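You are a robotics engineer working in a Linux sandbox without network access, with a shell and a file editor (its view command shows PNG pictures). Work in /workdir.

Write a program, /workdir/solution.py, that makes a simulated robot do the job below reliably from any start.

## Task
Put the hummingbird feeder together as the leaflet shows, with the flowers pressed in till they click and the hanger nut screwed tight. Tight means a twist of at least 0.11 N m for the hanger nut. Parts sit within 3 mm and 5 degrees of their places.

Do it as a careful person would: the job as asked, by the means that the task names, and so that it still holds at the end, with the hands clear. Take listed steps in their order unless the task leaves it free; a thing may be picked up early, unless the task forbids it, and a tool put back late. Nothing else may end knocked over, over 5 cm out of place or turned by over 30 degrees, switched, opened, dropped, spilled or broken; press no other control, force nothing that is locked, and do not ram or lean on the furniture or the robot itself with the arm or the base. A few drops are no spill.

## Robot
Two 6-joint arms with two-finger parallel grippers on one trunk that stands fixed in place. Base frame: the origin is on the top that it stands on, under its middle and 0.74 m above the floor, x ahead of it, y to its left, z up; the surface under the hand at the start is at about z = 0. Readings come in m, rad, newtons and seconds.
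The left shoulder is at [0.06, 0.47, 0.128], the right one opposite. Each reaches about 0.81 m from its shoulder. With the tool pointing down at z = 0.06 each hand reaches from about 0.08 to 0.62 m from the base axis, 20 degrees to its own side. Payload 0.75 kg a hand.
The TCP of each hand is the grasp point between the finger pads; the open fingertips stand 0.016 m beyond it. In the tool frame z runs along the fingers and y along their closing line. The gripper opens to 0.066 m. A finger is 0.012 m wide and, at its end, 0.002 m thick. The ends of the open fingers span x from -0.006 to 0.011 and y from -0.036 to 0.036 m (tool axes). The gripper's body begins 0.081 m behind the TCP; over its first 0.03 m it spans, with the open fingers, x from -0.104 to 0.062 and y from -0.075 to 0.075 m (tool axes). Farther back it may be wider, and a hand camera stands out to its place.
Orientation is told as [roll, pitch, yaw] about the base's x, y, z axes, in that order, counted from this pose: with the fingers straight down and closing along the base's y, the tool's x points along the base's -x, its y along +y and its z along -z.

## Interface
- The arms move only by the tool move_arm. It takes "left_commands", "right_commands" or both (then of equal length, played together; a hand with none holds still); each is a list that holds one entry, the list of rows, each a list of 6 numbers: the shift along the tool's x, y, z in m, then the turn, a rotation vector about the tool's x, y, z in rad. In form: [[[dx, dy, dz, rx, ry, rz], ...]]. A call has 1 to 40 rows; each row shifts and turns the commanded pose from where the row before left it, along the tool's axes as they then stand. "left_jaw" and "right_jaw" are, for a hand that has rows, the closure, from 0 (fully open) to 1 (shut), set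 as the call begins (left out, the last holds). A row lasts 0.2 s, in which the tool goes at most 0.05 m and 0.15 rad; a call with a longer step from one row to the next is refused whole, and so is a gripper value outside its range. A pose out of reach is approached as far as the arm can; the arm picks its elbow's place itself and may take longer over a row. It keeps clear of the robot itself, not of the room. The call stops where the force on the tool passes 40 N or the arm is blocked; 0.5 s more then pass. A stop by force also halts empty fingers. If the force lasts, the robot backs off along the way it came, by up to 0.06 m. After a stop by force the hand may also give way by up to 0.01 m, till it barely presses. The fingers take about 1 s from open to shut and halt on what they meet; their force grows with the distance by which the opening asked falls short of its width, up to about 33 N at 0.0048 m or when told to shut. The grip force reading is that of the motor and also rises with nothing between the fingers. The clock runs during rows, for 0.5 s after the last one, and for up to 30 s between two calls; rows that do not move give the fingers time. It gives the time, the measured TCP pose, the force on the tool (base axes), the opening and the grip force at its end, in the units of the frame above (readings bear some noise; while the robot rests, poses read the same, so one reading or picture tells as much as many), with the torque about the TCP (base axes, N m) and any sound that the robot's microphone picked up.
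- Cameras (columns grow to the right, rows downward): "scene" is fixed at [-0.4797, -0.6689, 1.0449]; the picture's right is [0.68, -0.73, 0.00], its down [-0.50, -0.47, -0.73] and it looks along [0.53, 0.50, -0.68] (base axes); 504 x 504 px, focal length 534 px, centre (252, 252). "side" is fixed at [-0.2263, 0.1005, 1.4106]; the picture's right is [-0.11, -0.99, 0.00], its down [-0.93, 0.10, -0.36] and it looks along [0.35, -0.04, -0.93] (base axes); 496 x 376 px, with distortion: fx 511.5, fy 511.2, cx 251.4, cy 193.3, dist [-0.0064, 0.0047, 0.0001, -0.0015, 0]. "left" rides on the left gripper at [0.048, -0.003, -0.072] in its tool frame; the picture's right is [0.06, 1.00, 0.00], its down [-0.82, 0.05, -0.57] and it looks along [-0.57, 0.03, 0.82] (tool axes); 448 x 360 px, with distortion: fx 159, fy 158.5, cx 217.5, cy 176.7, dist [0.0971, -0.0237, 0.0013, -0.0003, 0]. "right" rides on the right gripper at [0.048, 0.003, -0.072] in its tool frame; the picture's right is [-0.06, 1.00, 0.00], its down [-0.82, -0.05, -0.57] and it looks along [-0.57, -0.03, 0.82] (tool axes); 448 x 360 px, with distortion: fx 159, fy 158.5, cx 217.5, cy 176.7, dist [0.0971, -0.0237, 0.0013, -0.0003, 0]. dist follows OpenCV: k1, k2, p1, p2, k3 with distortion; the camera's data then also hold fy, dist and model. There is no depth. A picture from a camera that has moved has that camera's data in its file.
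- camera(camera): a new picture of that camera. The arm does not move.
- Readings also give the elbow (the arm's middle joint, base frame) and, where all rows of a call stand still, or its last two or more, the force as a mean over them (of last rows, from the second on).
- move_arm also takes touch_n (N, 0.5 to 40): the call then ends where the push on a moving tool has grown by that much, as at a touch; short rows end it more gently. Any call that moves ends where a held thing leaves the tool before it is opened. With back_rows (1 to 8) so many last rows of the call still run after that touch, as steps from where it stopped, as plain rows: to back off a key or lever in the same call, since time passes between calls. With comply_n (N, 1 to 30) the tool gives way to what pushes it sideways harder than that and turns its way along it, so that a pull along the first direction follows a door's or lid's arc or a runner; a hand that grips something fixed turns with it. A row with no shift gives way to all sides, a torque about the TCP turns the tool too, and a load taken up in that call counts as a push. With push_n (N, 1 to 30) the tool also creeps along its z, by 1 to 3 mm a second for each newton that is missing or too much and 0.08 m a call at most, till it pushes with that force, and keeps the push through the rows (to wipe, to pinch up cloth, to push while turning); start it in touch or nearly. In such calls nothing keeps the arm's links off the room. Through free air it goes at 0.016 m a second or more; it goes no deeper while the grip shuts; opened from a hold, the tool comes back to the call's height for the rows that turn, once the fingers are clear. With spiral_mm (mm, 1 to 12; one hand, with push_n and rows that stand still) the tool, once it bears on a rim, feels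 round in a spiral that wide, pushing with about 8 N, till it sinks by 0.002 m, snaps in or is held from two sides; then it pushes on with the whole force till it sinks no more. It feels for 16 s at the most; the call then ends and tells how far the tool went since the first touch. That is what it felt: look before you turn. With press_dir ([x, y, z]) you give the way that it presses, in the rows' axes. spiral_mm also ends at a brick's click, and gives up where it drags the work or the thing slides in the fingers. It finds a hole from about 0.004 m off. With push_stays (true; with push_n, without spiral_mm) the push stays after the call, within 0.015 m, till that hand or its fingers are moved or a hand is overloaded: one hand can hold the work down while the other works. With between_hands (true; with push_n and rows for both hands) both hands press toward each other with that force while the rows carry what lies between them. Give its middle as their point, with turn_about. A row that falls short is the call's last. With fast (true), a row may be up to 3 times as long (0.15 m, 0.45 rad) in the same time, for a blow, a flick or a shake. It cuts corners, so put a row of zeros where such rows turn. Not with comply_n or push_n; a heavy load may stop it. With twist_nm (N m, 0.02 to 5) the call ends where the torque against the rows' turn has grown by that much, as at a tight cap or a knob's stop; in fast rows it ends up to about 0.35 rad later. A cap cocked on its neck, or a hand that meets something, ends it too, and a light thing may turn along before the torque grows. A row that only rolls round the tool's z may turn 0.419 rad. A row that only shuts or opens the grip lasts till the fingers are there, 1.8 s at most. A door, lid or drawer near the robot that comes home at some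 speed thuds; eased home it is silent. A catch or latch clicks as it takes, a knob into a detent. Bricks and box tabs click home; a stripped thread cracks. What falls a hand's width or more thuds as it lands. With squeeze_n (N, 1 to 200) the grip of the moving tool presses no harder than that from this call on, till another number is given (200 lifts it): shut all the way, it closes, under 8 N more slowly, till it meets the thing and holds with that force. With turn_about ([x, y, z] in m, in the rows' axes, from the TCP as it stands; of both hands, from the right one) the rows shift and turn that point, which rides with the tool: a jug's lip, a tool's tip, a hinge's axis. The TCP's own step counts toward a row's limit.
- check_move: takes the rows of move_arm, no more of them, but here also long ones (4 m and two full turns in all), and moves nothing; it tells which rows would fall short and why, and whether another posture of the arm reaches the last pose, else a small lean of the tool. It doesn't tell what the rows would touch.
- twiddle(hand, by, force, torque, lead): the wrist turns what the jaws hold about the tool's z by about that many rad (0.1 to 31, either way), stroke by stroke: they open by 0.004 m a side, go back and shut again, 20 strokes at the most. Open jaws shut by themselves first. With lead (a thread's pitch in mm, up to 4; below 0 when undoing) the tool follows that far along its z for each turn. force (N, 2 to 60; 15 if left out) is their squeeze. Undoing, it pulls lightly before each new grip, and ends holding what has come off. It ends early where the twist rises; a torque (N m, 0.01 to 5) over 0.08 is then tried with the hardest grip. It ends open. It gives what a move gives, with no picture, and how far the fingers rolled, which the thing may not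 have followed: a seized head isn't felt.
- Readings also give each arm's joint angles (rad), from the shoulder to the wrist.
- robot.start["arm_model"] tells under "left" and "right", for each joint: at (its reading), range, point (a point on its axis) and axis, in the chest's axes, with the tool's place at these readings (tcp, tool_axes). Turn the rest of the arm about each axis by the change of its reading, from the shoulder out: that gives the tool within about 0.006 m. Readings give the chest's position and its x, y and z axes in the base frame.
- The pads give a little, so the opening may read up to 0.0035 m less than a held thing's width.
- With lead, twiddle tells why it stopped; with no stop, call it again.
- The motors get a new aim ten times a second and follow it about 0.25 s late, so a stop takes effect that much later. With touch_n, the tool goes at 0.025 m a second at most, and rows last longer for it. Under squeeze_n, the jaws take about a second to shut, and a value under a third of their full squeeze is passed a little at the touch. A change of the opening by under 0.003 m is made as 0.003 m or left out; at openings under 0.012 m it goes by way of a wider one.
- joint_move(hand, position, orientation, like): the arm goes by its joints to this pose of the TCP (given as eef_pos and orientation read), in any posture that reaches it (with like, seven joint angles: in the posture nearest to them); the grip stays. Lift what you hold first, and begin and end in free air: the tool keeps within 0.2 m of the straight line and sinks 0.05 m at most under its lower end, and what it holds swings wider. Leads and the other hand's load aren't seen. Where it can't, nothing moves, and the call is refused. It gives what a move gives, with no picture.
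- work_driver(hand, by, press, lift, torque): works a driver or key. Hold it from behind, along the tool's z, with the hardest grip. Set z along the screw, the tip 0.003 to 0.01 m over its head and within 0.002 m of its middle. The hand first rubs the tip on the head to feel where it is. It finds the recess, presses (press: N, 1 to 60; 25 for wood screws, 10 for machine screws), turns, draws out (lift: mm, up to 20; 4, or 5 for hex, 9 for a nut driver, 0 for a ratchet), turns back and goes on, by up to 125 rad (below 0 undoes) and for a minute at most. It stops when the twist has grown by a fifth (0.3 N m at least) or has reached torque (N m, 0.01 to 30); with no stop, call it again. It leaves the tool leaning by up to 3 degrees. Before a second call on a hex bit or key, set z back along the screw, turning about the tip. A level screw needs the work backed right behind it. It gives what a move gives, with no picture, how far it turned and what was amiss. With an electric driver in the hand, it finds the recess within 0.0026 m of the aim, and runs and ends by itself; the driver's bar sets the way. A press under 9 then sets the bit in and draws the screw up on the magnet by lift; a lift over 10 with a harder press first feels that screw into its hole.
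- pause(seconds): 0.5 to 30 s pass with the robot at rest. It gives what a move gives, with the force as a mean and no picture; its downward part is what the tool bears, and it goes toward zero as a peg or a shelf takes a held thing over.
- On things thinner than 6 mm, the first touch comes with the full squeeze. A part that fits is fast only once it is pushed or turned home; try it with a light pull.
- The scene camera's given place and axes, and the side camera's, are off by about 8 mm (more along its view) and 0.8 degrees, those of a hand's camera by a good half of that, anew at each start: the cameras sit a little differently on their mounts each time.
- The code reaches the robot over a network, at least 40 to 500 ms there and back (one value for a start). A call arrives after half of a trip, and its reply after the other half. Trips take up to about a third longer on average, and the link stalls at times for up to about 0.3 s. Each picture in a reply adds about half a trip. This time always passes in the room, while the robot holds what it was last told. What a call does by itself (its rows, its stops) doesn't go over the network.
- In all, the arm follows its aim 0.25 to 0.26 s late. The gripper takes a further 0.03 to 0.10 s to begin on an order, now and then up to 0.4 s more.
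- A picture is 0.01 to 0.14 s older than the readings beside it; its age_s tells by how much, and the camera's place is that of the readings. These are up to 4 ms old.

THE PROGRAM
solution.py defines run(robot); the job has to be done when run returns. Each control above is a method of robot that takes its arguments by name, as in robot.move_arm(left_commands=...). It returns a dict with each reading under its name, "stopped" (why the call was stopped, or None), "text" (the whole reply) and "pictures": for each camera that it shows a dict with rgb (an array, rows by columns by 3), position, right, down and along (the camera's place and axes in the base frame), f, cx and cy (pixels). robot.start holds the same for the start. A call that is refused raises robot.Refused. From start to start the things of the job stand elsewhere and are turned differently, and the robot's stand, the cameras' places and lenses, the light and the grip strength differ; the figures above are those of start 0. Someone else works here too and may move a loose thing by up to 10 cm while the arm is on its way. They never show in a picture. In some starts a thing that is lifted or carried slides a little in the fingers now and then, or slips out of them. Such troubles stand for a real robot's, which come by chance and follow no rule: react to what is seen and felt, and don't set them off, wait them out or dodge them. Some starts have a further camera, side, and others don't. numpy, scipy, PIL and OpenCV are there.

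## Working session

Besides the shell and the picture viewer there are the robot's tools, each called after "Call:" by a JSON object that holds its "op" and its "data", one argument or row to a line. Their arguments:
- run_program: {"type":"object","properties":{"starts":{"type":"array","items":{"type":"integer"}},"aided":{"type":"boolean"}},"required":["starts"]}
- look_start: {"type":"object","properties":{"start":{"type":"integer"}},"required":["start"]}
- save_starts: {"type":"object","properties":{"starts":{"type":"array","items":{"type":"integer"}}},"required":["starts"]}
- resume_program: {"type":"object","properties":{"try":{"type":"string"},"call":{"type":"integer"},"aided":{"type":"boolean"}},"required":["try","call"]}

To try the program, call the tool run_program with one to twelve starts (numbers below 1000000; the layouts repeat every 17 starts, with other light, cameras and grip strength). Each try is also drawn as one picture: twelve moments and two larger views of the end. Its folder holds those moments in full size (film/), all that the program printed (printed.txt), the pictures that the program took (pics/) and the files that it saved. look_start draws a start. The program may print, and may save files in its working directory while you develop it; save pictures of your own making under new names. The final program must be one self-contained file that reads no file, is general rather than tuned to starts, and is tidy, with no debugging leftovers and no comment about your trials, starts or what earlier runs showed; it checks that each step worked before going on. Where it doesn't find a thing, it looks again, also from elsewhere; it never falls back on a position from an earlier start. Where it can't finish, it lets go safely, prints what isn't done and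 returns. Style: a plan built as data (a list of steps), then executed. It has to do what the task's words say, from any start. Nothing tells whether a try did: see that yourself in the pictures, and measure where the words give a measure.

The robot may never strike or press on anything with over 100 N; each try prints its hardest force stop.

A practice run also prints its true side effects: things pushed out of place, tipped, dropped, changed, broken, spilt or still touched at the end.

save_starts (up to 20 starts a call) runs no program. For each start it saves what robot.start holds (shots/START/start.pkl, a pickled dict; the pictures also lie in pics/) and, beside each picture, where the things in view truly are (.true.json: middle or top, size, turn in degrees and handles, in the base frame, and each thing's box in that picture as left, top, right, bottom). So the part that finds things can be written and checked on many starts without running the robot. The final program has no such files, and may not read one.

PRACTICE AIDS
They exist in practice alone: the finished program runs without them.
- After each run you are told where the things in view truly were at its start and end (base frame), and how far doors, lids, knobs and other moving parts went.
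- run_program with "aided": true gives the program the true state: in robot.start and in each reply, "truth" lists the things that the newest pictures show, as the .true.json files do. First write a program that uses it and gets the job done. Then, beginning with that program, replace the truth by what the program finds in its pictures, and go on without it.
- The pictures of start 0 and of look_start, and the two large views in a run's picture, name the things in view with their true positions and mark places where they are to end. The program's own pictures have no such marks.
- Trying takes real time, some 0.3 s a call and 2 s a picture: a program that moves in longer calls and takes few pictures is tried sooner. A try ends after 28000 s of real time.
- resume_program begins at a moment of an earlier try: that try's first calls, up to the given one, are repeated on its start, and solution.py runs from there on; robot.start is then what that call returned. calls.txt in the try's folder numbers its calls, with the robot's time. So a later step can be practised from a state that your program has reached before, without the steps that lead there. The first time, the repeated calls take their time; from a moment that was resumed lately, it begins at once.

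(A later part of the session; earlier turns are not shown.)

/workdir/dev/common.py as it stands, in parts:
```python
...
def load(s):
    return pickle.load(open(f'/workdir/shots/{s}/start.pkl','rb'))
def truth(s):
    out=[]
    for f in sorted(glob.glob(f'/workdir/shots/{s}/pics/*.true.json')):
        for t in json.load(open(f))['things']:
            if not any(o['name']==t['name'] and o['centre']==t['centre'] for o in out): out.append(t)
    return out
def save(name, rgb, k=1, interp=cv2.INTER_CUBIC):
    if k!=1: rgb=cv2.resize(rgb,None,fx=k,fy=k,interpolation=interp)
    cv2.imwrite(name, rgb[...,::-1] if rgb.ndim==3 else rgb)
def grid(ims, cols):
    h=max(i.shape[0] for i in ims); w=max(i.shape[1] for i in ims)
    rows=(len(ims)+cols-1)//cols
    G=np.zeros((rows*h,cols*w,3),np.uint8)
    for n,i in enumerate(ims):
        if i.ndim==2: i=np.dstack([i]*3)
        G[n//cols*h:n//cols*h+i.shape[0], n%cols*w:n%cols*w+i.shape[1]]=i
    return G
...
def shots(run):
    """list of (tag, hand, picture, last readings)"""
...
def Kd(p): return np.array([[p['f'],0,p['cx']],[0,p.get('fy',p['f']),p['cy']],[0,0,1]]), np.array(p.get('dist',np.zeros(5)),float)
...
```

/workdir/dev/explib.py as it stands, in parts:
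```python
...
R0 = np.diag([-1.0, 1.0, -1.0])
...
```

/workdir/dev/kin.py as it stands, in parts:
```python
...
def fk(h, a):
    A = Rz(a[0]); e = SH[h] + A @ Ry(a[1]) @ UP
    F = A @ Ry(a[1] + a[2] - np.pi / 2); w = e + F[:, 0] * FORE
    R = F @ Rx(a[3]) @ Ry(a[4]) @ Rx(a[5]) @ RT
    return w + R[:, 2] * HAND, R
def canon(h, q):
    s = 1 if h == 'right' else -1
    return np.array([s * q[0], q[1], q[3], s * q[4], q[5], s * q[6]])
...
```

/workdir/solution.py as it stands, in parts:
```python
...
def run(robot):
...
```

View /workdir/dev/g1.png

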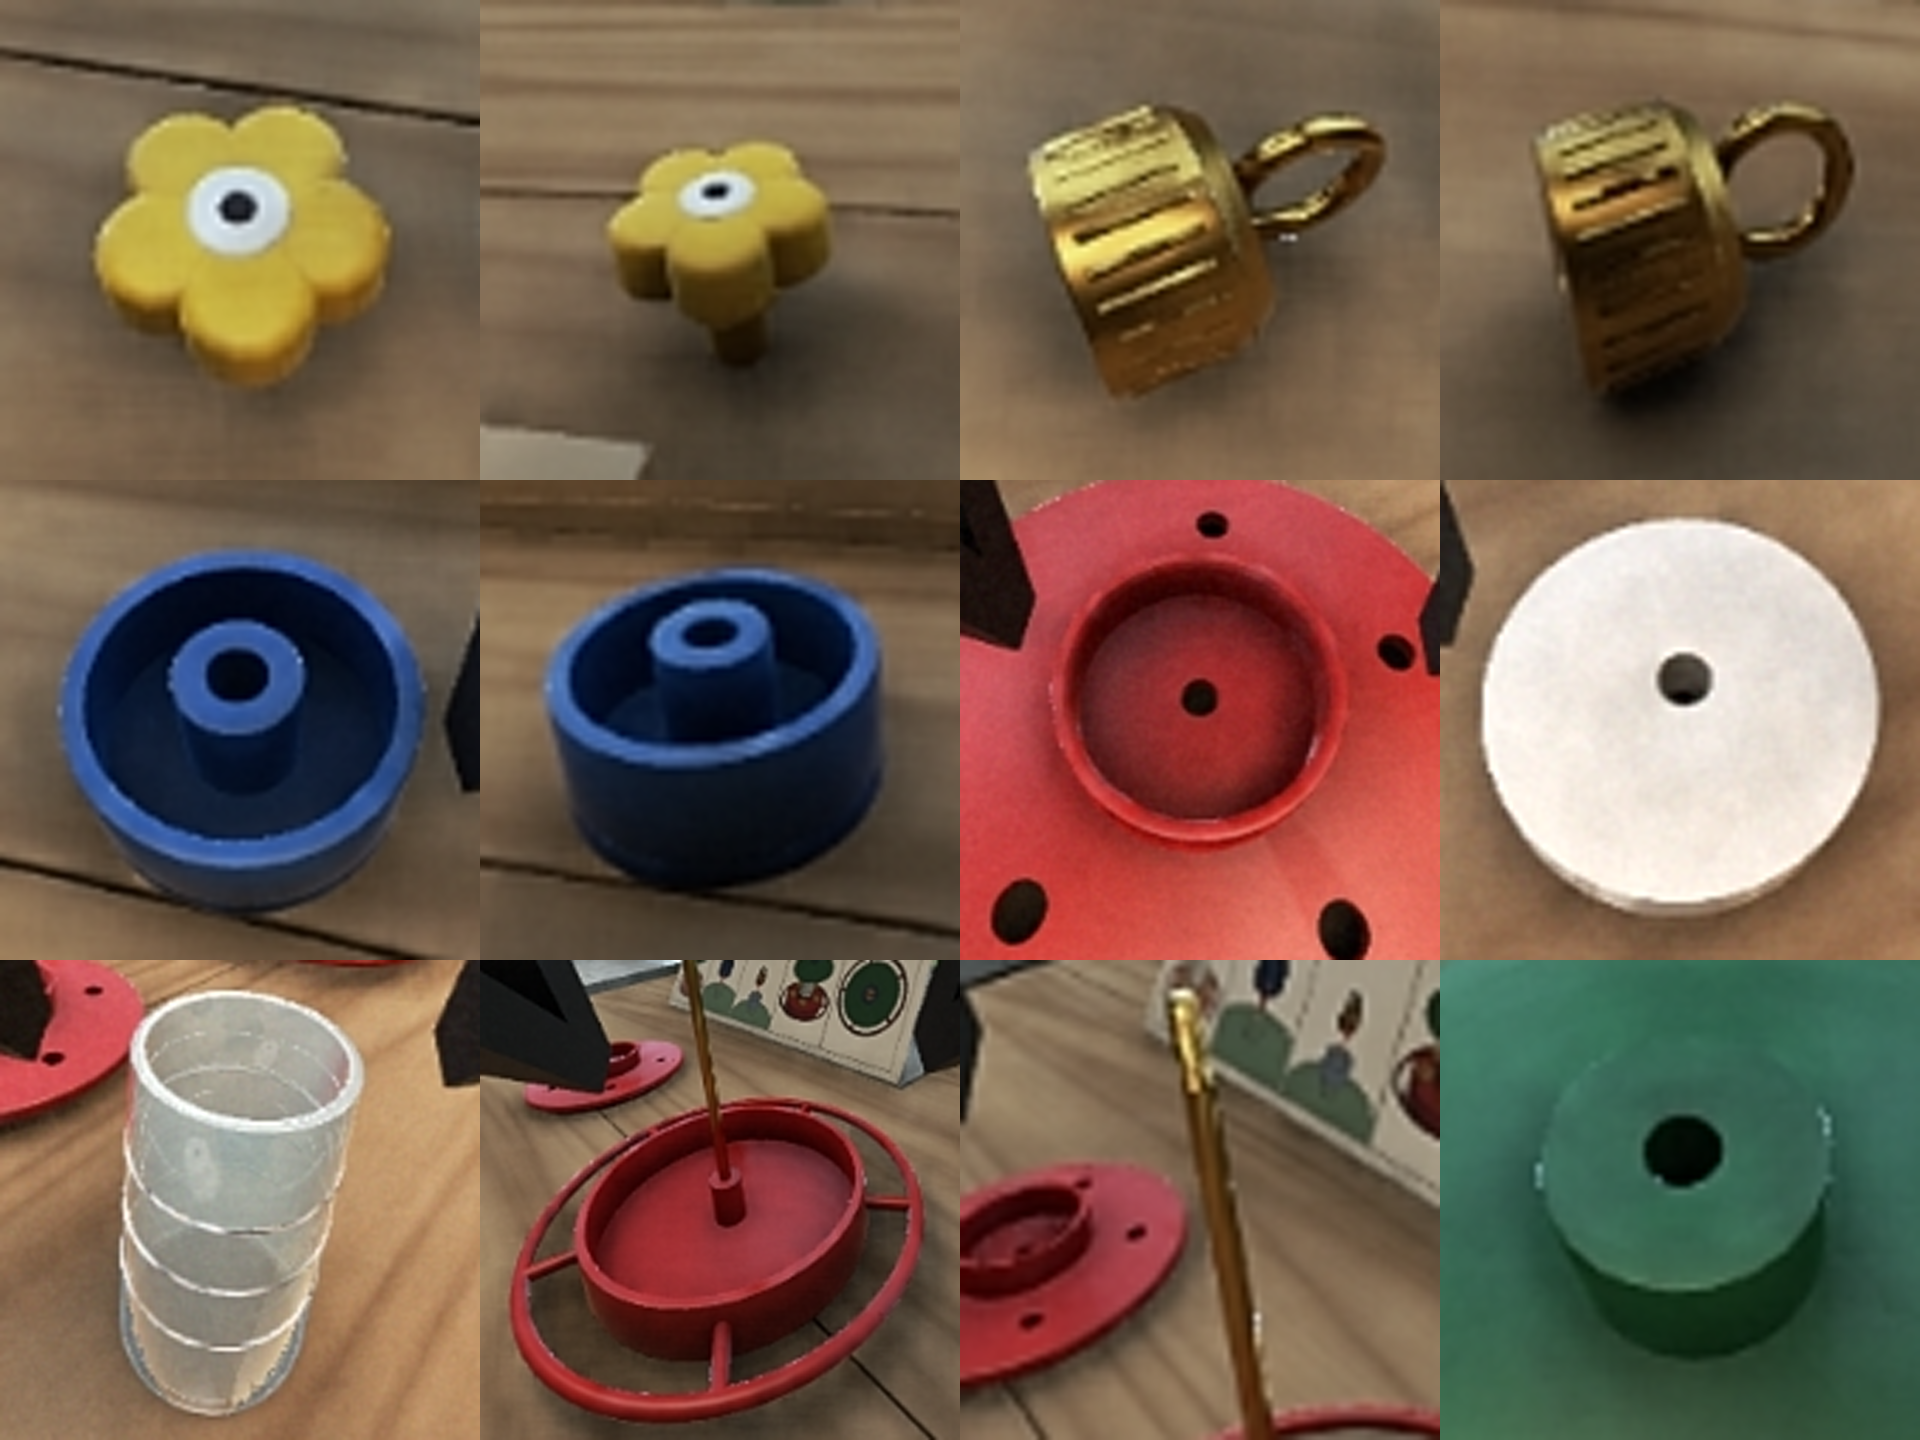

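```bash
cd /workdir/dev; cat > t1.py <<'EOF'
from common import *
from explib import rpy, rv, lg
exec(open('kin.py').read())
L=pickle.load(open('../runs/004_start0/log.pkl','rb'))
C=[l for l in L if l[0]=='cmd']
b=C[0][2]; p0,R0=fk('right',b)
for l in C[0:18]+C[68:103]:
    a,m,r=l[2:]; q=canon('right',r['right_joint angles'])
    print(np.round((a-b)*1e3).astype(int), np.round((q-b)*1e3).astype(int), np.round((m-b)*1e3,1), np.round((np.array(r['right_eef_pos'])-fk('right',a)[0])*1e3,1), r['left_eef_pos'],r['left_orientation'])
EOF
python3 t1.py
```

```text
[0 0 0 0 0 0] [ 8  5 -7 -1  9 15] [ 8.7  4.5 -7.9  0.4  8.3 14.8] [-1.9  2.9  0.5] [0.3554, 0.2189, 0.2158] [0.014, 0.017, -0.004]
[30  0  0  0  0  0] [25  2 -2  1  6  8] [25.8  0.5 -1.2  1.7  3.7  7.5] [ 0.7 -1.2  0. ] [0.3554, 0.2189, 0.2158] [0.014, 0.017, -0.004]
[32  0  0  0  0  0] [27 -2  2 -1  4  8] [28.6 -1.5  1.1 -2.6  3.4 11.6] [ 0.6 -1.9  0. ] [0.3554, 0.2189, 0.2158] [0.014, 0.017, -0.004]
[34  0  0  0  0  0] [29 -2  2 -1  4  8] [29.2 -1.7  1.3 -0.9  3.4  9.3] [ 0.7 -2.1  0. ] [0.3555, 0.2189, 0.2158] [0.014, 0.017, -0.004]
[36  0  0  0  0  0] [32 -2  2 -3  2  8] [32.3 -2.4  1.5 -3.   2.8  9.7] [ 0.7 -2.   0.2] [0.3555, 0.2189, 0.2158] [0.014, 0.017, -0.004]
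[32  0  0  0  0  0] [32 -2  2 -3  2  8] [32.8 -2.8  2.  -2.5  2.7  7.9] [-0.7 -0.9  0.2] [0.3555, 0.2189, 0.2158] [0.014, 0.017, -0.004]
[28  0  0  0  0  0] [32 -2  2 -3  2  8] [32.8 -2.8  2.  -2.5  2.7  7.9] [-1.8  0.1  0.2] [0.3555, 0.2189, 0.2158] [0.014, 0.017, -0.004]
[24  0  0  0  0  0] [30 -2  4  1  2  1] [31.6 -3.   2.2  0.7  2.7  4. ] [-3.   1.2  0.2] [0.3555, 0.2189, 0.2158] [0.014, 0.017, -0.004]
[20  0  0  0  0  0] [27 -4  4  4  2  1] [27.3 -2.6  1.9  2.9  2.8  3.5] [-3.1  1.5  0.2] [0.3555, 0.2189, 0.2158] [0.014, 0.017, -0.004]
[16  0  0  0  0  0] [25 -4  4  3  2  3] [25.9 -2.6  2.2  2.7  2.5  4.2] [-3.8  2.1  0.1] [0.3555, 0.2189, 0.2158] [0.014, 0.017, -0.004]
[12  0  0  0  0  0] [25 -4  4  3  2  3] [24.6 -2.6  2.2  3.2  2.5  2.6] [-4.6  2.9  0.1] [0.3555, 0.2189, 0.2158] [0.014, 0.017, -0.004]
[8 0 0 0 0 0] [22 -4  4 -1 -1  8] [23.6 -3.6  4.1 -3.1 -2.6  9.9] [-4.4  3.2  0.1] [0.3555, 0.2189, 0.2158] [0.014, 0.017, -0.004]
[6 0 0 0 0 0] [16 -4  4 -3 -1  8] [17.3 -3.6  3.8 -2.6 -2.2  8.4] [-3.3  2.2  0.2] [0.3555, 0.2189, 0.2158] [0.014, 0.017, -0.004]
[4 0 0 0 0 0] [11 -4  4 -1 -1  6] [11.9 -3.9  4.1 -1.7 -2.2  5.6] [-2.5  1.3  0.2] [0.3555, 0.2189, 0.2158] [0.014, 0.017, -0.004]
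[14  0  0  0  0  0] [11 -4  4 -1  0  6] [10.4 -3.4  3.5  1.2 -0.1  2.6] [ 0.1 -1.6  0.1] [0.3555, 0.2189, 0.2158] [0.014, 0.017, -0.004]
[24  0  0  0  0  0] [16 -4  4 -1 -5  4] [17.5 -3.1  3.5 -1.5 -5.4  5.2] [ 2.  -1.9  0.3] [0.3555, 0.2189, 0.2158] [0.014, 0.017, -0.004]
[34  0  0  0  0  0] [27 -4  4 -1 -5  4] [27.5 -3.5  3.9 -1.9 -5.5  6.3] [ 1.9 -2.   0.3] [0.3555, 0.2189, 0.2158] [0.014, 0.019, -0.004]
[0 0 0 0 0 0] [ 2 -4  5  6 -5  3] [ 3.2 -3.7  3.9  6.8 -5.   1.1] [-1.8  1.5  0.4] [0.3555, 0.2189, 0.2158] [0.014, 0.019, -0.004]
[0 0 0 0 0 0] [-1 -2  4  6  2 -1] [-0.7 -1.6  3.   7.3  1.8 -1. ] [-1.5 -0.2 -0.5] [0.3555, 0.2188, 0.2155] [0.014, 0.019, -0.002]
[ 0  0  0  0 30  0] [-1 -2  4  6 25 -1] [ 0.6 -1.9  3.3  3.9 22.6  2.3] [-0.3  0.9 -0. ] [0.3555, 0.2188, 0.2155] [0.014, 0.019, -0.002]
[ 0  0  0  0 32  0] [-1 -2  4  6 28 -1] [ 0.7 -1.4  3.2  3.8 27.2  2.4] [-0.6  0.6 -0.3] [0.3555, 0.2188, 0.2155] [0.014, 0.019, -0.002]
[ 0  0  0  0 34  0] [-1 -2  4  6 28 -1] [ 0.7 -1.4  3.2  3.8 27.2  2.4] [-0.4  0.9 -0.2] [0.3555, 0.2188, 0.2155] [0.014, 0.019, -0.002]
[ 0  0  0  0 36  0] [-1 -2  4  6 34 -3] [ 0.3 -1.8  3.9  4.1 30.9  0.9] [-0.7  0.5 -0.4] [0.3555, 0.2188, 0.2155] [0.014, 0.019, -0.002]
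[ 0  0  0  0 32  0] [-1 -2  4  6 32 -3] [ 0.1 -1.9  4.1  4.3 28.9  0.6] [-0.9  0.1 -0.5] [0.3555, 0.2188, 0.2155] [0.014, 0.019, -0.002]
[ 0  0  0  0 28  0] [-1 -2  4  6 32 -3] [-0.1 -1.7  3.6  4.3 29.2  0.4] [-1.4 -0.4 -0.6] [0.3555, 0.2188, 0.2155] [0.014, 0.019, -0.002]
[ 0  0  0  0 24  0] [-1 -2  4  6 23 -3] [-0.4 -2.6  2.9  4.9 22.8 -1.1] [-0.9  0.   0.1] [0.3555, 0.2188, 0.2155] [0.014, 0.019, -0.002]
[ 0  0  0  0 20  0] [-1 -2  4  6 21 -3] [-0.4 -2.9  3.3  5.  20.7 -1.2] [-1.3 -0.3 -0.1] [0.3555, 0.2188, 0.2155] [0.014, 0.019, -0.002]
[ 0  0  0  0 16  0] [-1 -2  4  4 21 -3] [-0.6 -3.1  3.6  5.  20.7 -1.5] [-1.8 -1.  -0.3] [0.3555, 0.2188, 0.2155] [0.014, 0.019, -0.002]
[ 0  0  0  0 12  0] [-1 -2  4  4 14 -3] [-1.8 -2.   1.5  5.6 14.6 -2.9] [-0.9 -0.5  0.1] [0.3555, 0.2188, 0.2155] [0.014, 0.019, -0.002]
[0 0 0 0 8 0] [-1 -2  4  4 14 -3] [-1.8 -2.   1.5  5.6 14.6 -2.9] [-1.4 -1.  -0.1] [0.3555, 0.2188, 0.2155] [0.014, 0.019, -0.002]
[0 0 0 0 6 0] [-1 -2  4  4 14 -3] [-1.8 -1.6  0.8  5.6 15.  -2.9] [-1.6 -1.2 -0.1] [0.3555, 0.2188, 0.2155] [0.014, 0.019, -0.002]
[0 0 0 0 4 0] [-1 -2  4  4  4 -3] [-1.2 -3.   3.2  4.5  3.8 -1.8] [-0.9 -0.5  0. ] [0.3555, 0.2188, 0.2155] [0.014, 0.019, -0.002]
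[ 0  0  0  0 14  0] [-1 -2  4  4  7 -3] [-1.  -2.8  2.8  4.3  7.1 -1.5] [0.1 0.6 0.5] [0.3554, 0.2189, 0.2155] [0.014, 0.021, -0.002]
[ 0  0  0  0 24  0] [-1 -2  4  4 20 -3] [ 0.2 -2.   2.7  2.4 18.4  0.7] [-0.1  0.5  0.2] [0.3554, 0.2189, 0.2155] [0.014, 0.021, -0.002]
[ 0  0  0  0 34  0] [-1 -2  4  4 32 -3] [-0.3 -2.3  2.2  4.7 31.3 -0.9] [-0.6  0.4  0.3] [0.3555, 0.2189, 0.2156] [0.014, 0.021, -0.002]
[0 0 0 0 0 0] [-1 -2  4  4  7 -3] [-1.2 -3.1  3.9  4.5  4.3 -1.8] [-1.6 -1.2 -0.4] [0.3555, 0.2188, 0.2156] [0.014, 0.021, -0.002]
[ 0  0  0  0  0 30] [-1 -2  2  4  4 18] [-0.9 -2.3  2.4  3.9  2.9 19.8] [-1.1 -0.7 -0.1] [0.3555, 0.2188, 0.2156] [0.014, 0.021, -0.002]
[ 0  0  0  0  0 32] [-1 -2  2  4  4 18] [-0.9 -2.9  2.5  4.2  2.3 18.7] [-1.1 -0.6  0.1] [0.3555, 0.2188, 0.2156] [0.014, 0.021, -0.002]
[ 0  0  0  0  0 34] [-1 -2  2  4  4 18] [-0.9 -3.   2.3  4.2  2.6 18.7] [-1.1 -0.6  0.2] [0.3555, 0.2188, 0.2157] [0.014, 0.021, -0.002]
[ 0  0  0  0  0 36] [-1 -2  2  6  0 27] [-1.1 -2.8  1.8  5.2  0.8 28.4] [-0.8 -0.2  0.4] [0.3555, 0.2188, 0.2157] [0.014, 0.021, -0.002]
[ 0  0  0  0  0 32] [-1 -2  2  4 -1 29] [-1.1 -3.8  3.1  5.2 -3.5 28.4] [-0.5  0.1  0.6] [0.3555, 0.2188, 0.2157] [0.014, 0.021, -0.002]
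[ 0  0  0  0  0 28] [-1 -2  2  4 -1 29] [-1.1 -3.8  3.1  5.2 -3.5 28.4] [-0.5  0.1  0.6] [0.3555, 0.2188, 0.2157] [0.014, 0.021, -0.002]
[ 0  0  0  0  0 24] [-1 -2  2  4 -1 29] [-1.1 -3.7  3.3  5.2 -3.8 28.4] [-0.5  0.1  0.5] [0.3555, 0.2188, 0.2157] [0.014, 0.021, -0.002]
[ 0  0  0  0  0 20] [-1 -4  2  6  2 20] [-1.  -2.3  2.3  5.3  2.  21.9] [-1.1 -0.4  0. ] [0.3555, 0.2188, 0.2158] [0.014, 0.021, -0.002]
[ 0  0  0  0  0 16] [-1 -4  2  6  0 18] [-1.5 -3.5  4.   6.2 -2.6 18.9] [-0.8 -0.2  0.1] [0.3555, 0.2188, 0.2158] [0.014, 0.021, -0.002]
[ 0  0  0  0  0 12] [-1 -4  4  6 -1 13] [-1.6 -3.3  3.2  6.8 -3.9 13.6] [-0.5  0.2  0.4] [0.3555, 0.2188, 0.2158] [0.014, 0.021, -0.002]
[0 0 0 0 0 8] [-1 -4  4  6 -1 13] [-1.6 -3.3  3.2  6.8 -3.9 13.6] [-0.5  0.2  0.4] [0.3555, 0.2188, 0.2158] [0.014, 0.021, -0.002]
[0 0 0 0 0 6] [-1 -4  4  8  2  3] [-1.7 -3.1  2.4  8.3  2.8  2.2] [-1.4 -0.4  0.2] [0.3555, 0.2188, 0.2158] [0.014, 0.021, -0.002]
[0 0 0 0 0 4] [-1 -4  4  8  0  3] [-1.8 -4.1  3.7  8.4 -1.5  2.1] [-1.1 -0.1  0.4] [0.3555, 0.2188, 0.2158] [0.014, 0.021, -0.002]
[ 0  0  0  0  0 14] [-1 -4  4  4 -5  6] [-0.9 -3.9  3.1  4.2 -6.2  9.1] [-0.1  0.4  0.8] [0.3555, 0.2188, 0.2159] [0.014, 0.019, -0.002]
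[ 0  0  0  0  0 24] [-1 -4  4 10 -5  8] [-1.2 -3.5  2.8  8.9 -5.2  7.1] [-0.6  0.8  0.7] [0.3555, 0.2188, 0.2159] [0.014, 0.019, -0.002]
[ 0  0  0  0  0 34] [-1 -4  4  8 -3 22] [-2.2 -2.9  2.1  9.5 -3.3 21.1] [-0.5  0.5  0.6] [0.3555, 0.2188, 0.2159] [0.014, 0.019, -0.002]
[0 0 0 0 0 0] [-1 -4  4  6  0 -3] [-1.1 -2.8  2.2  5.1 -1.3 -0.1] [-0.6  0.   0.4] [0.3555, 0.2188, 0.2159] [0.014, 0.019, -0.002]
```

```bash
cd /workdir/dev; python3 -c "
from common import *
S=[s for s in shots('004_start0') if s[0]=='jaw']
def up(s):
    im=s[2]['rgb'].astype(float); im=(255*(im/255)**0.55).astype(np.uint8)
    im=cv2.resize(im,None,fx=2,fy=2,interpolation=cv2.INTER_CUBIC)
    for x in range(0,448,20): cv2.line(im,(2*x,0),(2*x,6),(0,0,255)); cv2.putText(im,str(x),(2*x,18),0,0.35,(0,0,255))
    for y in range(0,360,20): cv2.line(im,(0,2*y),(6,2*y),(0,0,255)); cv2.putText(im,str(y),(8,2*y+4),0,0.35,(0,0,255))
    return im
save('g1.png',grid([up(S[0]),up(S[2])],2))
"
```

```text
(no output)
```

View /workdir/dev/g1.png

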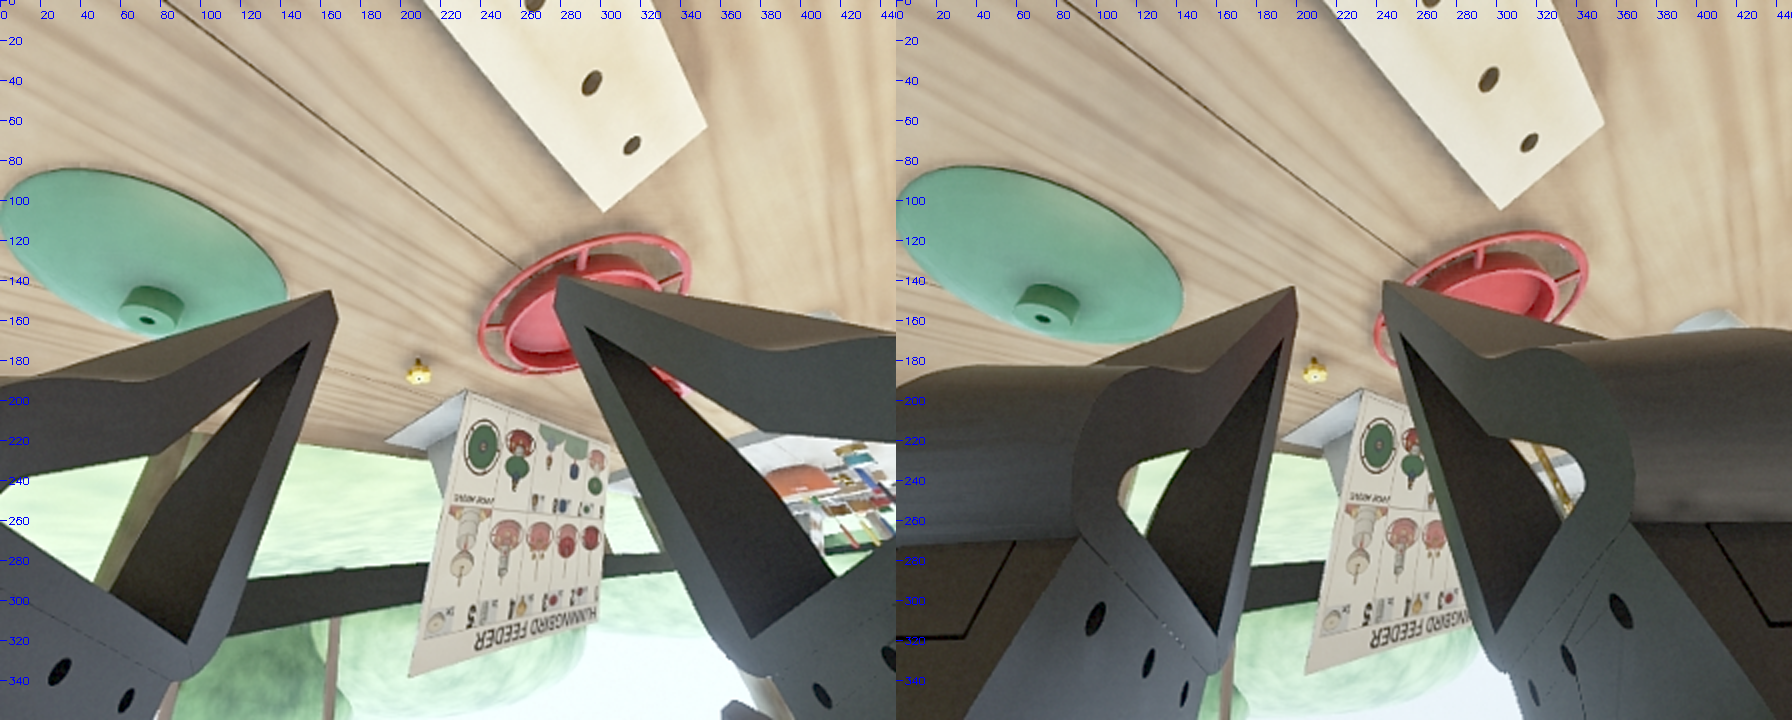

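```bash
mkdir -p /workdir/dev/src; cd /workdir/dev; cat > src/10_geometry.py <<'EOF'
# ---------------------------------------------------------------- geometry

MM, DEG = 1e-3, np.pi / 180
UP = np.array([0.0, 0.0, 1.0])


def unit(v):
    return v / np.maximum(np.linalg.norm(v, axis=-1, keepdims=True), 1e-12)


def wrap(angle, period=2 * np.pi):
    return (angle + period / 2) % period - period / 2


def heading(angle):
    return np.stack([np.cos(angle), np.sin(angle), np.zeros_like(angle)], -1)


def azimuth(v):
    return np.arctan2(v[..., 1], v[..., 0])


def turn(axis, angle):
    """Rotation(s) about the coordinate axis 0, 1 or 2."""
    angle = np.asarray(angle, float)
    i, j = (axis + 1) % 3, (axis + 2) % 3
    R = np.zeros(angle.shape + (3, 3))
    R[..., axis, axis] = 1
    R[..., i, i] = R[..., j, j] = np.cos(angle)
    R[..., j, i] = np.sin(angle)
    R[..., i, j] = -R[..., j, i]
    return R


def exp_rot(vector):
    return Rotation.from_rotvec(vector).as_matrix()


def log_rot(R):
    return Rotation.from_matrix(R).as_rotvec()


def swing(a, b):
    """The shortest rotation that takes direction a to direction b."""
    axis = np.cross(a, b)
    if np.linalg.norm(axis) < 1e-9:
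        axis = np.cross(a, [0.6, 0.8, 0.0]) * 1e-9
    return exp_rot(unit(axis) * np.arctan2(np.linalg.norm(axis), a @ b))


def angle_between(a, b):
    return np.arccos(np.clip((unit(a) * unit(b)).sum(-1), -1, 1))


def pose(p=(0, 0, 0), R=np.eye(3)):
    p, R = np.asarray(p, float), np.asarray(R, float)
    T = np.zeros(np.broadcast_shapes(p.shape[:-1], R.shape[:-2]) + (4, 4))
    T[..., :3, :3], T[..., :3, 3], T[..., 3, 3] = R, p, 1
    return T


def pos(T):
    return T[..., :3, 3]


def rot(T):
    return T[..., :3, :3]


def axis_of(T):
    return T[..., :3, 2]


def inv(T):
    R = np.swapaxes(rot(T), -1, -2)
    return pose(-(R @ pos(T)[..., None])[..., 0], R)


def apply(T, points):
    return points @ np.swapaxes(rot(T), -1, -2) + (pos(T)[..., None, :] if np.ndim(points) > 1 else pos(T))


def shifted(T, by):
    return pose(pos(T) + by, rot(T))


def twists(axes, point=None):
    """Columns (velocity at the origin, spin) for shifts along the axes, or turns about them through a point."""
    axes = np.atleast_2d(axes)
    if point is None:
        return np.c_[axes, np.zeros_like(axes)].T
    return np.c_[np.cross(point, axes), axes].T
EOF
cat > src/30_shapes_core.py <<'EOF'
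class Shape:
    """A part as a union of solids of revolution about its z, with flat round marks on it; sizes are in mm."""

    def __init__(self, colour, solids, marks=(), bars=()):
        self.colour = colour
        faces, corners = [], []
        for centre, profile, hue in solids:
            profile = np.array(profile, float) * MM
            first = len(faces)
            for k, a in enumerate(profile):
                faces.append((*np.multiply(centre, MM), *a, *profile[(k + 1) % len(profile)], hue))
                corners.append((first + (k - 1) % len(profile), first + k))
        faces, self.corners = np.array(faces), np.array(corners)
        self.centre, self.a, self.b, self.hue = faces[:, :2], faces[:, 2:4], faces[:, 4:6], faces[:, 6].astype(int)
        self.length = np.linalg.norm(self.b - self.a, axis=1)
        self.run = unit(self.b - self.a)
        self.normal = self.run[:, ::-1] * [1, -1]
        self.marks = np.array(marks, float).reshape(-1, 4) * MM
        self.bars = np.array(bars, float).reshape(-1, 7) * MM
        self.radius = (np.linalg.norm(self.centre, axis=1) + self.a[:, 0]).max()
        self.height = self.a[:, 1].max()

    def cast(self, eye, rays):
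        """Distance along each unit ray from the eye to the surface (inf for a miss)."""
        o = eye[:2] - self.centre
        nr, nz = self.normal.T
        h, dz = (self.normal * self.a).sum(1) - nz * eye[2], rays[:, 2:]
        A = nr ** 2 * (1 - dz ** 2) - (nz * dz) ** 2
        B = nr ** 2 * (rays[:, :2] @ o.T) + h * nz * dz
        D = B * B - A * (nr ** 2 * (o ** 2).sum(1) - h * h)
        root = np.sqrt(np.maximum(D, 0))
        A = np.where(np.abs(A) < 1e-12, 1e-12, A)
        best = np.full(len(rays), np.inf)
        for t in ((-B - root) / A, (-B + root) / A):
            r = np.hypot(o[:, 0] + t * rays[:, :1], o[:, 1] + t * rays[:, 1:2]) - self.a[:, 0]
            z = eye[2] + t * dz - self.a[:, 1]
            along = r * self.run[:, 0] + z * self.run[:, 1]
            hit = (t > 0) & (along >= 0) & (along <= self.length) & (np.abs(r * nr + z * nz) < 2e-5)
            best = np.minimum(best, np.where(hit, t, np.inf).min(1))
        return best

    def edges(self, eye, focal):
        """Edge points in view from the eye: place, outward direction, kind, hue and the feature each belongs to."""
        pixel = np.linalg.norm(eye - [0, 0, min(self.height / 2, 0.03)]) / focal
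        spacing = max(2 * pixel, self.radius / 22)
        found = []

        def circle(centre, r, z):
            count = int(np.clip(2 * np.pi * r / spacing, 12, 140))
            out = heading(np.arange(count) * 2 * np.pi / count)
            return np.r_[centre, z] + out * r, out

        def add(P, tangent, hint, kind, hue, feature):
            side = unit(np.cross(tangent, P - eye))
            side *= np.where((side * hint).sum(1) < 0, -1, 1)[:, None]
            found.append(np.c_[P, side, np.broadcast_to(kind, len(P)), np.tile([hue, feature], (len(P), 1))])

        for i, j in self.corners:
            (r, z), n, m = self.a[j], self.normal[i], self.normal[j]
            if r == 0 or n[0] * m[1] - n[1] * m[0] <= 0:
                continue
            P, out = circle(self.centre[j], r, z)
            front = [((out * v[0] + UP * v[1]) * unit(eye - P)).sum(1) for v in (n, m)]
            contour = (front[0] > 0) != (front[1] > 0)
            keep = contour | ((np.minimum(*front) > 0.25) & (n @ m < 0.3))
            add(P[keep], np.cross(UP, out[keep]), (out * (n + m)[0] + UP * (n + m)[1])[keep],
                np.where(contour, STEP, CREASE)[keep], self.hue[j], j)
        for j in np.nonzero((self.normal[:, 0] > 0.05) & (self.length > 2 * pixel))[0]:
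            o, (nr, nz) = eye[:2] - self.centre[j], self.normal[j]
            cosine = (nr * self.a[j, 0] - nz * (eye[2] - self.a[j, 1])) / (nr * np.linalg.norm(o) + 1e-9)
            count = int(self.length[j] / spacing) + 1
            rz = self.a[j] + np.outer((np.arange(count) + 0.5) / count, self.b[j] - self.a[j])
            for sign in (-1, 1) if abs(cosine) < 1 else ():
                out = heading(azimuth(o) + sign * np.arccos(cosine))
                add(np.r_[self.centre[j], 0] + rz[:, :1] * out + rz[:, 1:] * UP, self.run[j, 0] * out + self.run[j, 1] * UP,
                    nr * out + nz * UP, STEP, self.hue[j], 100 + j)
        for k, (x, y, z, r) in enumerate(self.marks):
            P, out = circle((x, y), r, z)
            if eye[2] > z and r > 1.2 * pixel:
                add(P, np.cross(UP, out), out, MARK, 0, 200 + k)
        for k, bar in enumerate(self.bars):
            P = np.linspace(bar[:3], bar[3:6], 5)
            side = unit(np.cross(bar[3:6] - bar[:3], P - eye))
            for sign in (-1, 1):
                add(P + sign * side * bar[6], bar[3:6] - bar[:3], sign * side, STEP, 0, 300 + k)
        found = np.concatenate(found)
        P, side, (kind, hue, feature) = found[:, :3], found[:, 3:6], found[:, 6:].T.astype(int)
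        depth = np.linalg.norm(P - eye, axis=1)
        near, far = (self.cast(eye, unit(P + side * (depth * px / focal)[:, None] - eye)) for px in (0.3, 2.0))
        seen = (near > depth - 1.5 * MM) & (far > depth - 3 * MM - 3 * pixel)
        kind = np.where((kind == STEP) & np.isinf(far), OUTLINE, kind)
        return P[seen], side[seen], kind[seen], hue[seen], feature[seen]


def hoop(radius, z, thickness):
    """Profile of a round wire bent to a ring."""
    steps = (np.arange(12) + 0.5) * np.pi / 6
    return np.c_[radius + 1.02 * thickness * np.cos(steps), z + 1.02 * thickness * np.sin(steps)]


def fivefold(radius, phase=0.0):
    return [radius * heading(phase + k * FIFTH)[:2] for k in range(5)]
EOF
cat > meas0.py <<'EOF'
from common import *
from scipy.spatial.transform import Rotation
exec(open('src/10_geometry.py').read())
S,R,C,X,cnt,H=pickle.load(open('ba0.pkl','rb'))
g=[-0.0011,0.0299,-0.0028,-0.0118,0.0013,0.0113,0.0097]; W=exp_rot(g[:3])
T=[pose(W@C[i]*(1+g[6])+g[3:6],W@R[i]) for i in range(len(S))]
def proj(i,P):
    K,D=Kd(S[i][2]); return cv2.projectPoints(apply(inv(T[i]),P),np.zeros(3),np.zeros(3),K,D)[0][:,0]
def ortho(i,c,z,half=0.11,n=440):
    g=np.linspace(-half,half,n); P=np.stack(np.broadcast_arrays(c[0]+g[None],c[1]-g[:,None],z+0*g[None]),-1).reshape(-1,3)
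    u=proj(i,P).reshape(n,n,2).astype(np.float32); return cv2.remap(S[i][2]['rgb'],u[...,0],u[...,1],cv2.INTER_CUBIC)
if __name__=='__main__':
    ims=[]
    for c,half,idx,zs in (([0.361,0.019],0.11,[i for i in range(27,103) if cnt[i]>80],(0.008,0.014,0.02,0.03)),([0.384,0.259],0.11,[8,9,10,11,12,13]+[i for i in range(31,67) if cnt[i]>80],(0.008,0.012,0.016,0.027))):
        for z in zs:
            st=np.array([ortho(i,c,z,half) for i in idx]).astype(float)
            red=(st[...,0]-st[...,1])/(st.sum(-1)+20); ok=st.max(-1)>45
            im=(np.clip((red-0.12)/0.2,0,1)*ok).sum(0)/(ok.sum(0)+.1)
            ims.append((im*255).astype(np.uint8))
    save('g1.png',grid(ims,4))
EOF
python3 meas0.py
```

```text
(no output)
```

View /workdir/dev/g1.png

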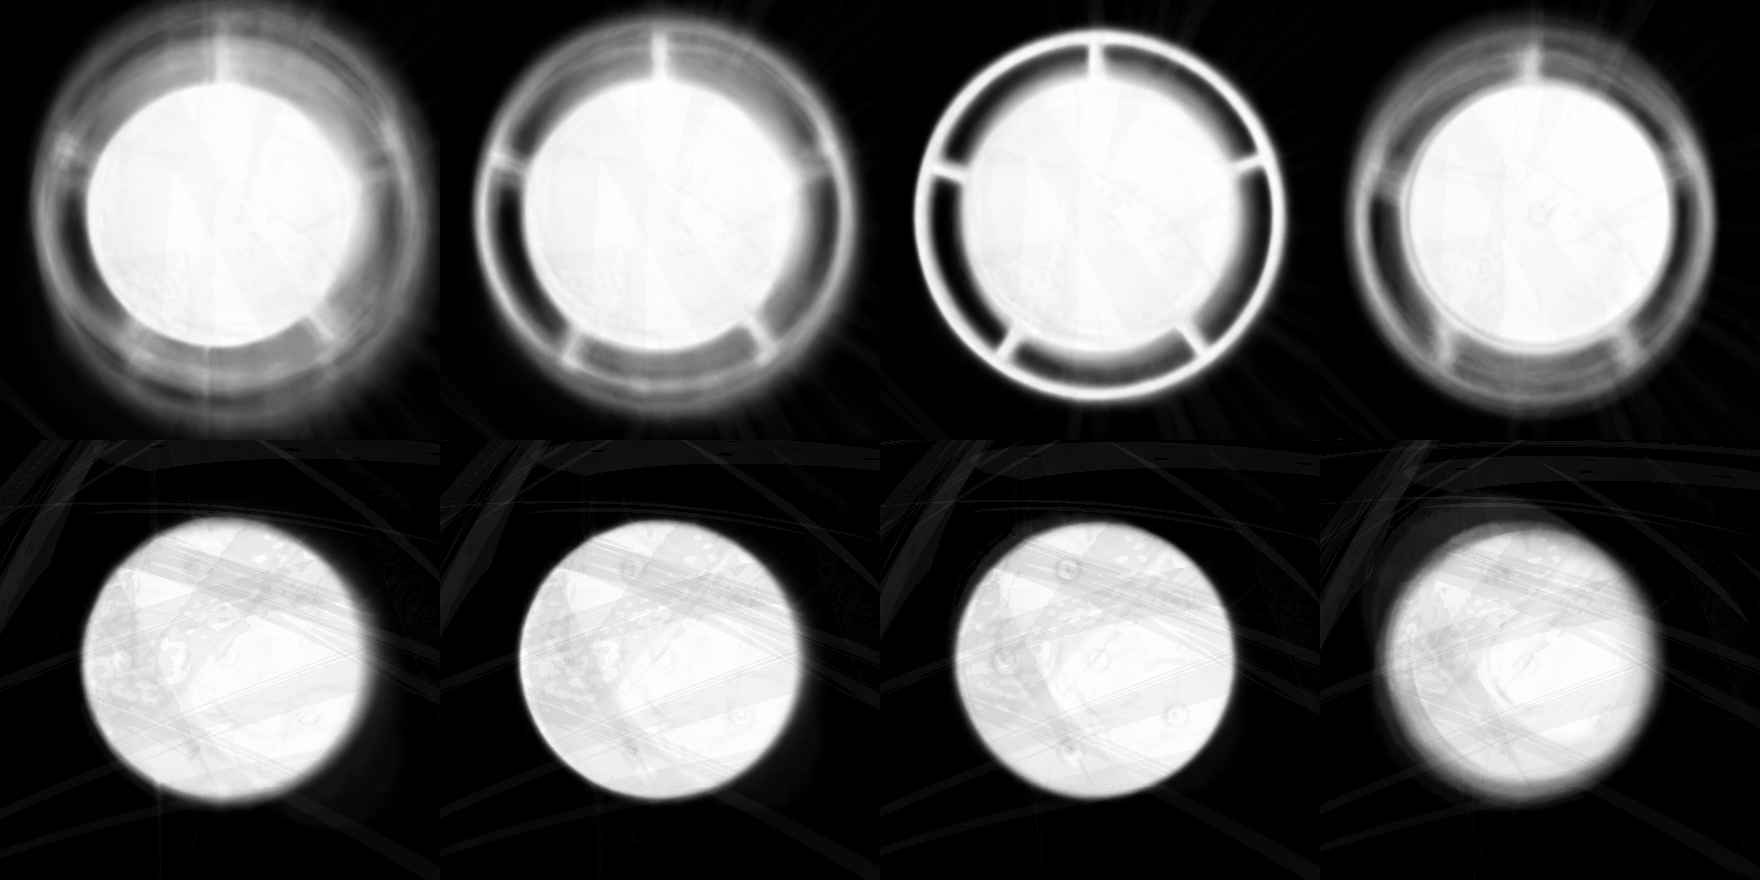

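Call:
{"op": "save_starts", "data": {
  "starts": [17,18,19,20,21,22,23,24,25,26,27,28,29,30,31,32,33,34,35,36]
}}

```text
shots/17: start.pkl, pics/000_scene.true.json, pics/000_right.true.json, pics/000_left.true.json, pics/000_side.true.json
shots/18: start.pkl, pics/000_scene.true.json, pics/000_right.true.json, pics/000_left.true.json, pics/000_side.true.json
shots/19: start.pkl, pics/000_scene.true.json, pics/000_right.true.json, pics/000_left.true.json, pics/000_side.true.json
shots/20: start.pkl, pics/000_scene.true.json, pics/000_right.true.json, pics/000_left.true.json, pics/000_side.true.json
shots/21: start.pkl, pics/000_scene.true.json, pics/000_right.true.json, pics/000_left.true.json, pics/000_side.true.json
shots/22: start.pkl, pics/000_scene.true.json, pics/000_right.true.json, pics/000_left.true.json, pics/000_side.true.json
shots/23: start.pkl, pics/000_scene.true.json, pics/000_right.true.json, pics/000_left.true.json, pics/000_side.true.json
shots/24: start.pkl, pics/000_scene.true.json, pics/000_right.true.json, pics/000_left.true.json, pics/000_side.true.json
shots/25: start.pkl, pics/000_scene.true.json, pics/000_right.true.json, pics/000_left.true.json, pics/000_side.true.json
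shots/26: start.pkl, pics/000_scene.true.json, pics/000_right.true.json, pics/000_left.true.json, pics/000_side.true.json
shots/27: start.pkl, pics/000_scene.true.json, pics/000_right.true.json, pics/000_left.true.json, pics/000_side.true.json
shots/28: start.pkl, pics/000_scene.true.json, pics/000_right.true.json, pics/000_left.true.json, pics/000_side.true.json
shots/29: start.pkl, pics/000_scene.true.json, pics/000_right.true.json, pics/000_left.true.json, pics/000_side.true.json
shots/30: start.pkl, pics/000_scene.true.json, pics/000_right.true.json, pics/000_left.true.json, pics/000_side.true.json
shots/31: start.pkl, pics/000_scene.true.json, pics/000_right.true.json, pics/000_left.true.json, pics/000_side.true.json
shots/32: start.pkl, pics/000_scene.true.json, pics/000_right.true.json, pics/000_left.true.json, pics/000_side.true.json
shots/33: start.pkl, pics/000_scene.true.json, pics/000_right.true.json, pics/000_left.true.json, pics/000_side.true.json
shots/34: start.pkl, pics/000_scene.true.json, pics/000_right.true.json, pics/000_left.true.json, pics/000_side.true.json
shots/35: start.pkl, pics/000_scene.true.json, pics/000_right.true.json, pics/000_left.true.json, pics/000_side.true.json
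shots/36: start.pkl, pics/000_scene.true.json, pics/000_right.true.json, pics/000_left.true.json, pics/000_side.true.json
```

```bash
cd /workdir/dev; python3 -c "
from common import *
for s in range(17,37):
    a=sorted((t['name'],t['centre'],t['tilt']) for t in truth(s)); b=sorted((t['name'],t['centre'],t['tilt']) for t in truth(s%17))
    print(s,list(load(s)['pictures']),[x for x in a if x not in b][:3])
rows=[]
for name in ('feeder basin','feeding flower','hanger nut','nectar tube','tube stopper','ant moat','rain shade','flower rack'):
    row=[]
    for s in range(37):
        d=load(s)
        for h in ('left','right'):
            T=[t for t in json.load(open(f'../shots/{s}/pics/000_{h}.true.json'))['things'] if t['name']==name and 'box' in t]
            T=[t for t in T if t['box'][0]>8 and t['box'][2]<440 and t['box'][1]>2 and t['box'][3]<160]
            if T:
                b=T[0]['box']; cx,cy=(b[0]+b[2])//2,(b[1]+b[3])//2; w=max(b[2]-b[0],b[3]-b[1])//2+8
                im=cv2.copyMakeBorder(d['pictures'][h]['rgb'],200,200,200,200,0)[cy+200-w:cy+200+w,cx+200-w:cx+200+w]
                row.append(cv2.resize(im,(100,100),interpolation=cv2.INTER_CUBIC)); break
    row=(row+[np.zeros((100,100,3),np.uint8)]*18)[:18]; rows+=row
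save('g1.png',grid(rows,18))
"
```

```text
17 ['scene', 'right', 'left', 'side'] []
18 ['scene', 'right', 'left', 'side'] []
19 ['scene', 'right', 'left', 'side'] []
20 ['scene', 'right', 'left', 'side'] []
21 ['scene', 'right', 'left', 'side'] [('hanger nut', [0.303, -0.381, 0.014], 90), ('rain shade', [0.558, -0.24, 0.021], 0)]
22 ['scene', 'right', 'left', 'side'] []
23 ['scene', 'right', 'left', 'side'] []
24 ['scene', 'right', 'left', 'side'] [('hanger nut', [0.345, -0.45, 0.014], 90)]
25 ['scene', 'right', 'left', 'side'] []
26 ['scene', 'right', 'left', 'side'] []
27 ['scene', 'right', 'left', 'side'] []
28 ['scene', 'right', 'left', 'side'] []
29 ['scene', 'right', 'left', 'side'] [('rain shade', [0.415, -0.203, 0.021], 0)]
30 ['scene', 'right', 'left', 'side'] []
31 ['scene', 'right', 'left', 'side'] [('tube stopper', [0.174, 0.219, 0.009], 0)]
32 ['scene', 'right', 'left', 'side'] []
33 ['scene', 'right', 'left', 'side'] []
34 ['scene', 'right', 'left', 'side'] []
35 ['scene', 'right', 'left', 'side'] []
36 ['scene', 'right', 'left', 'side'] []
```

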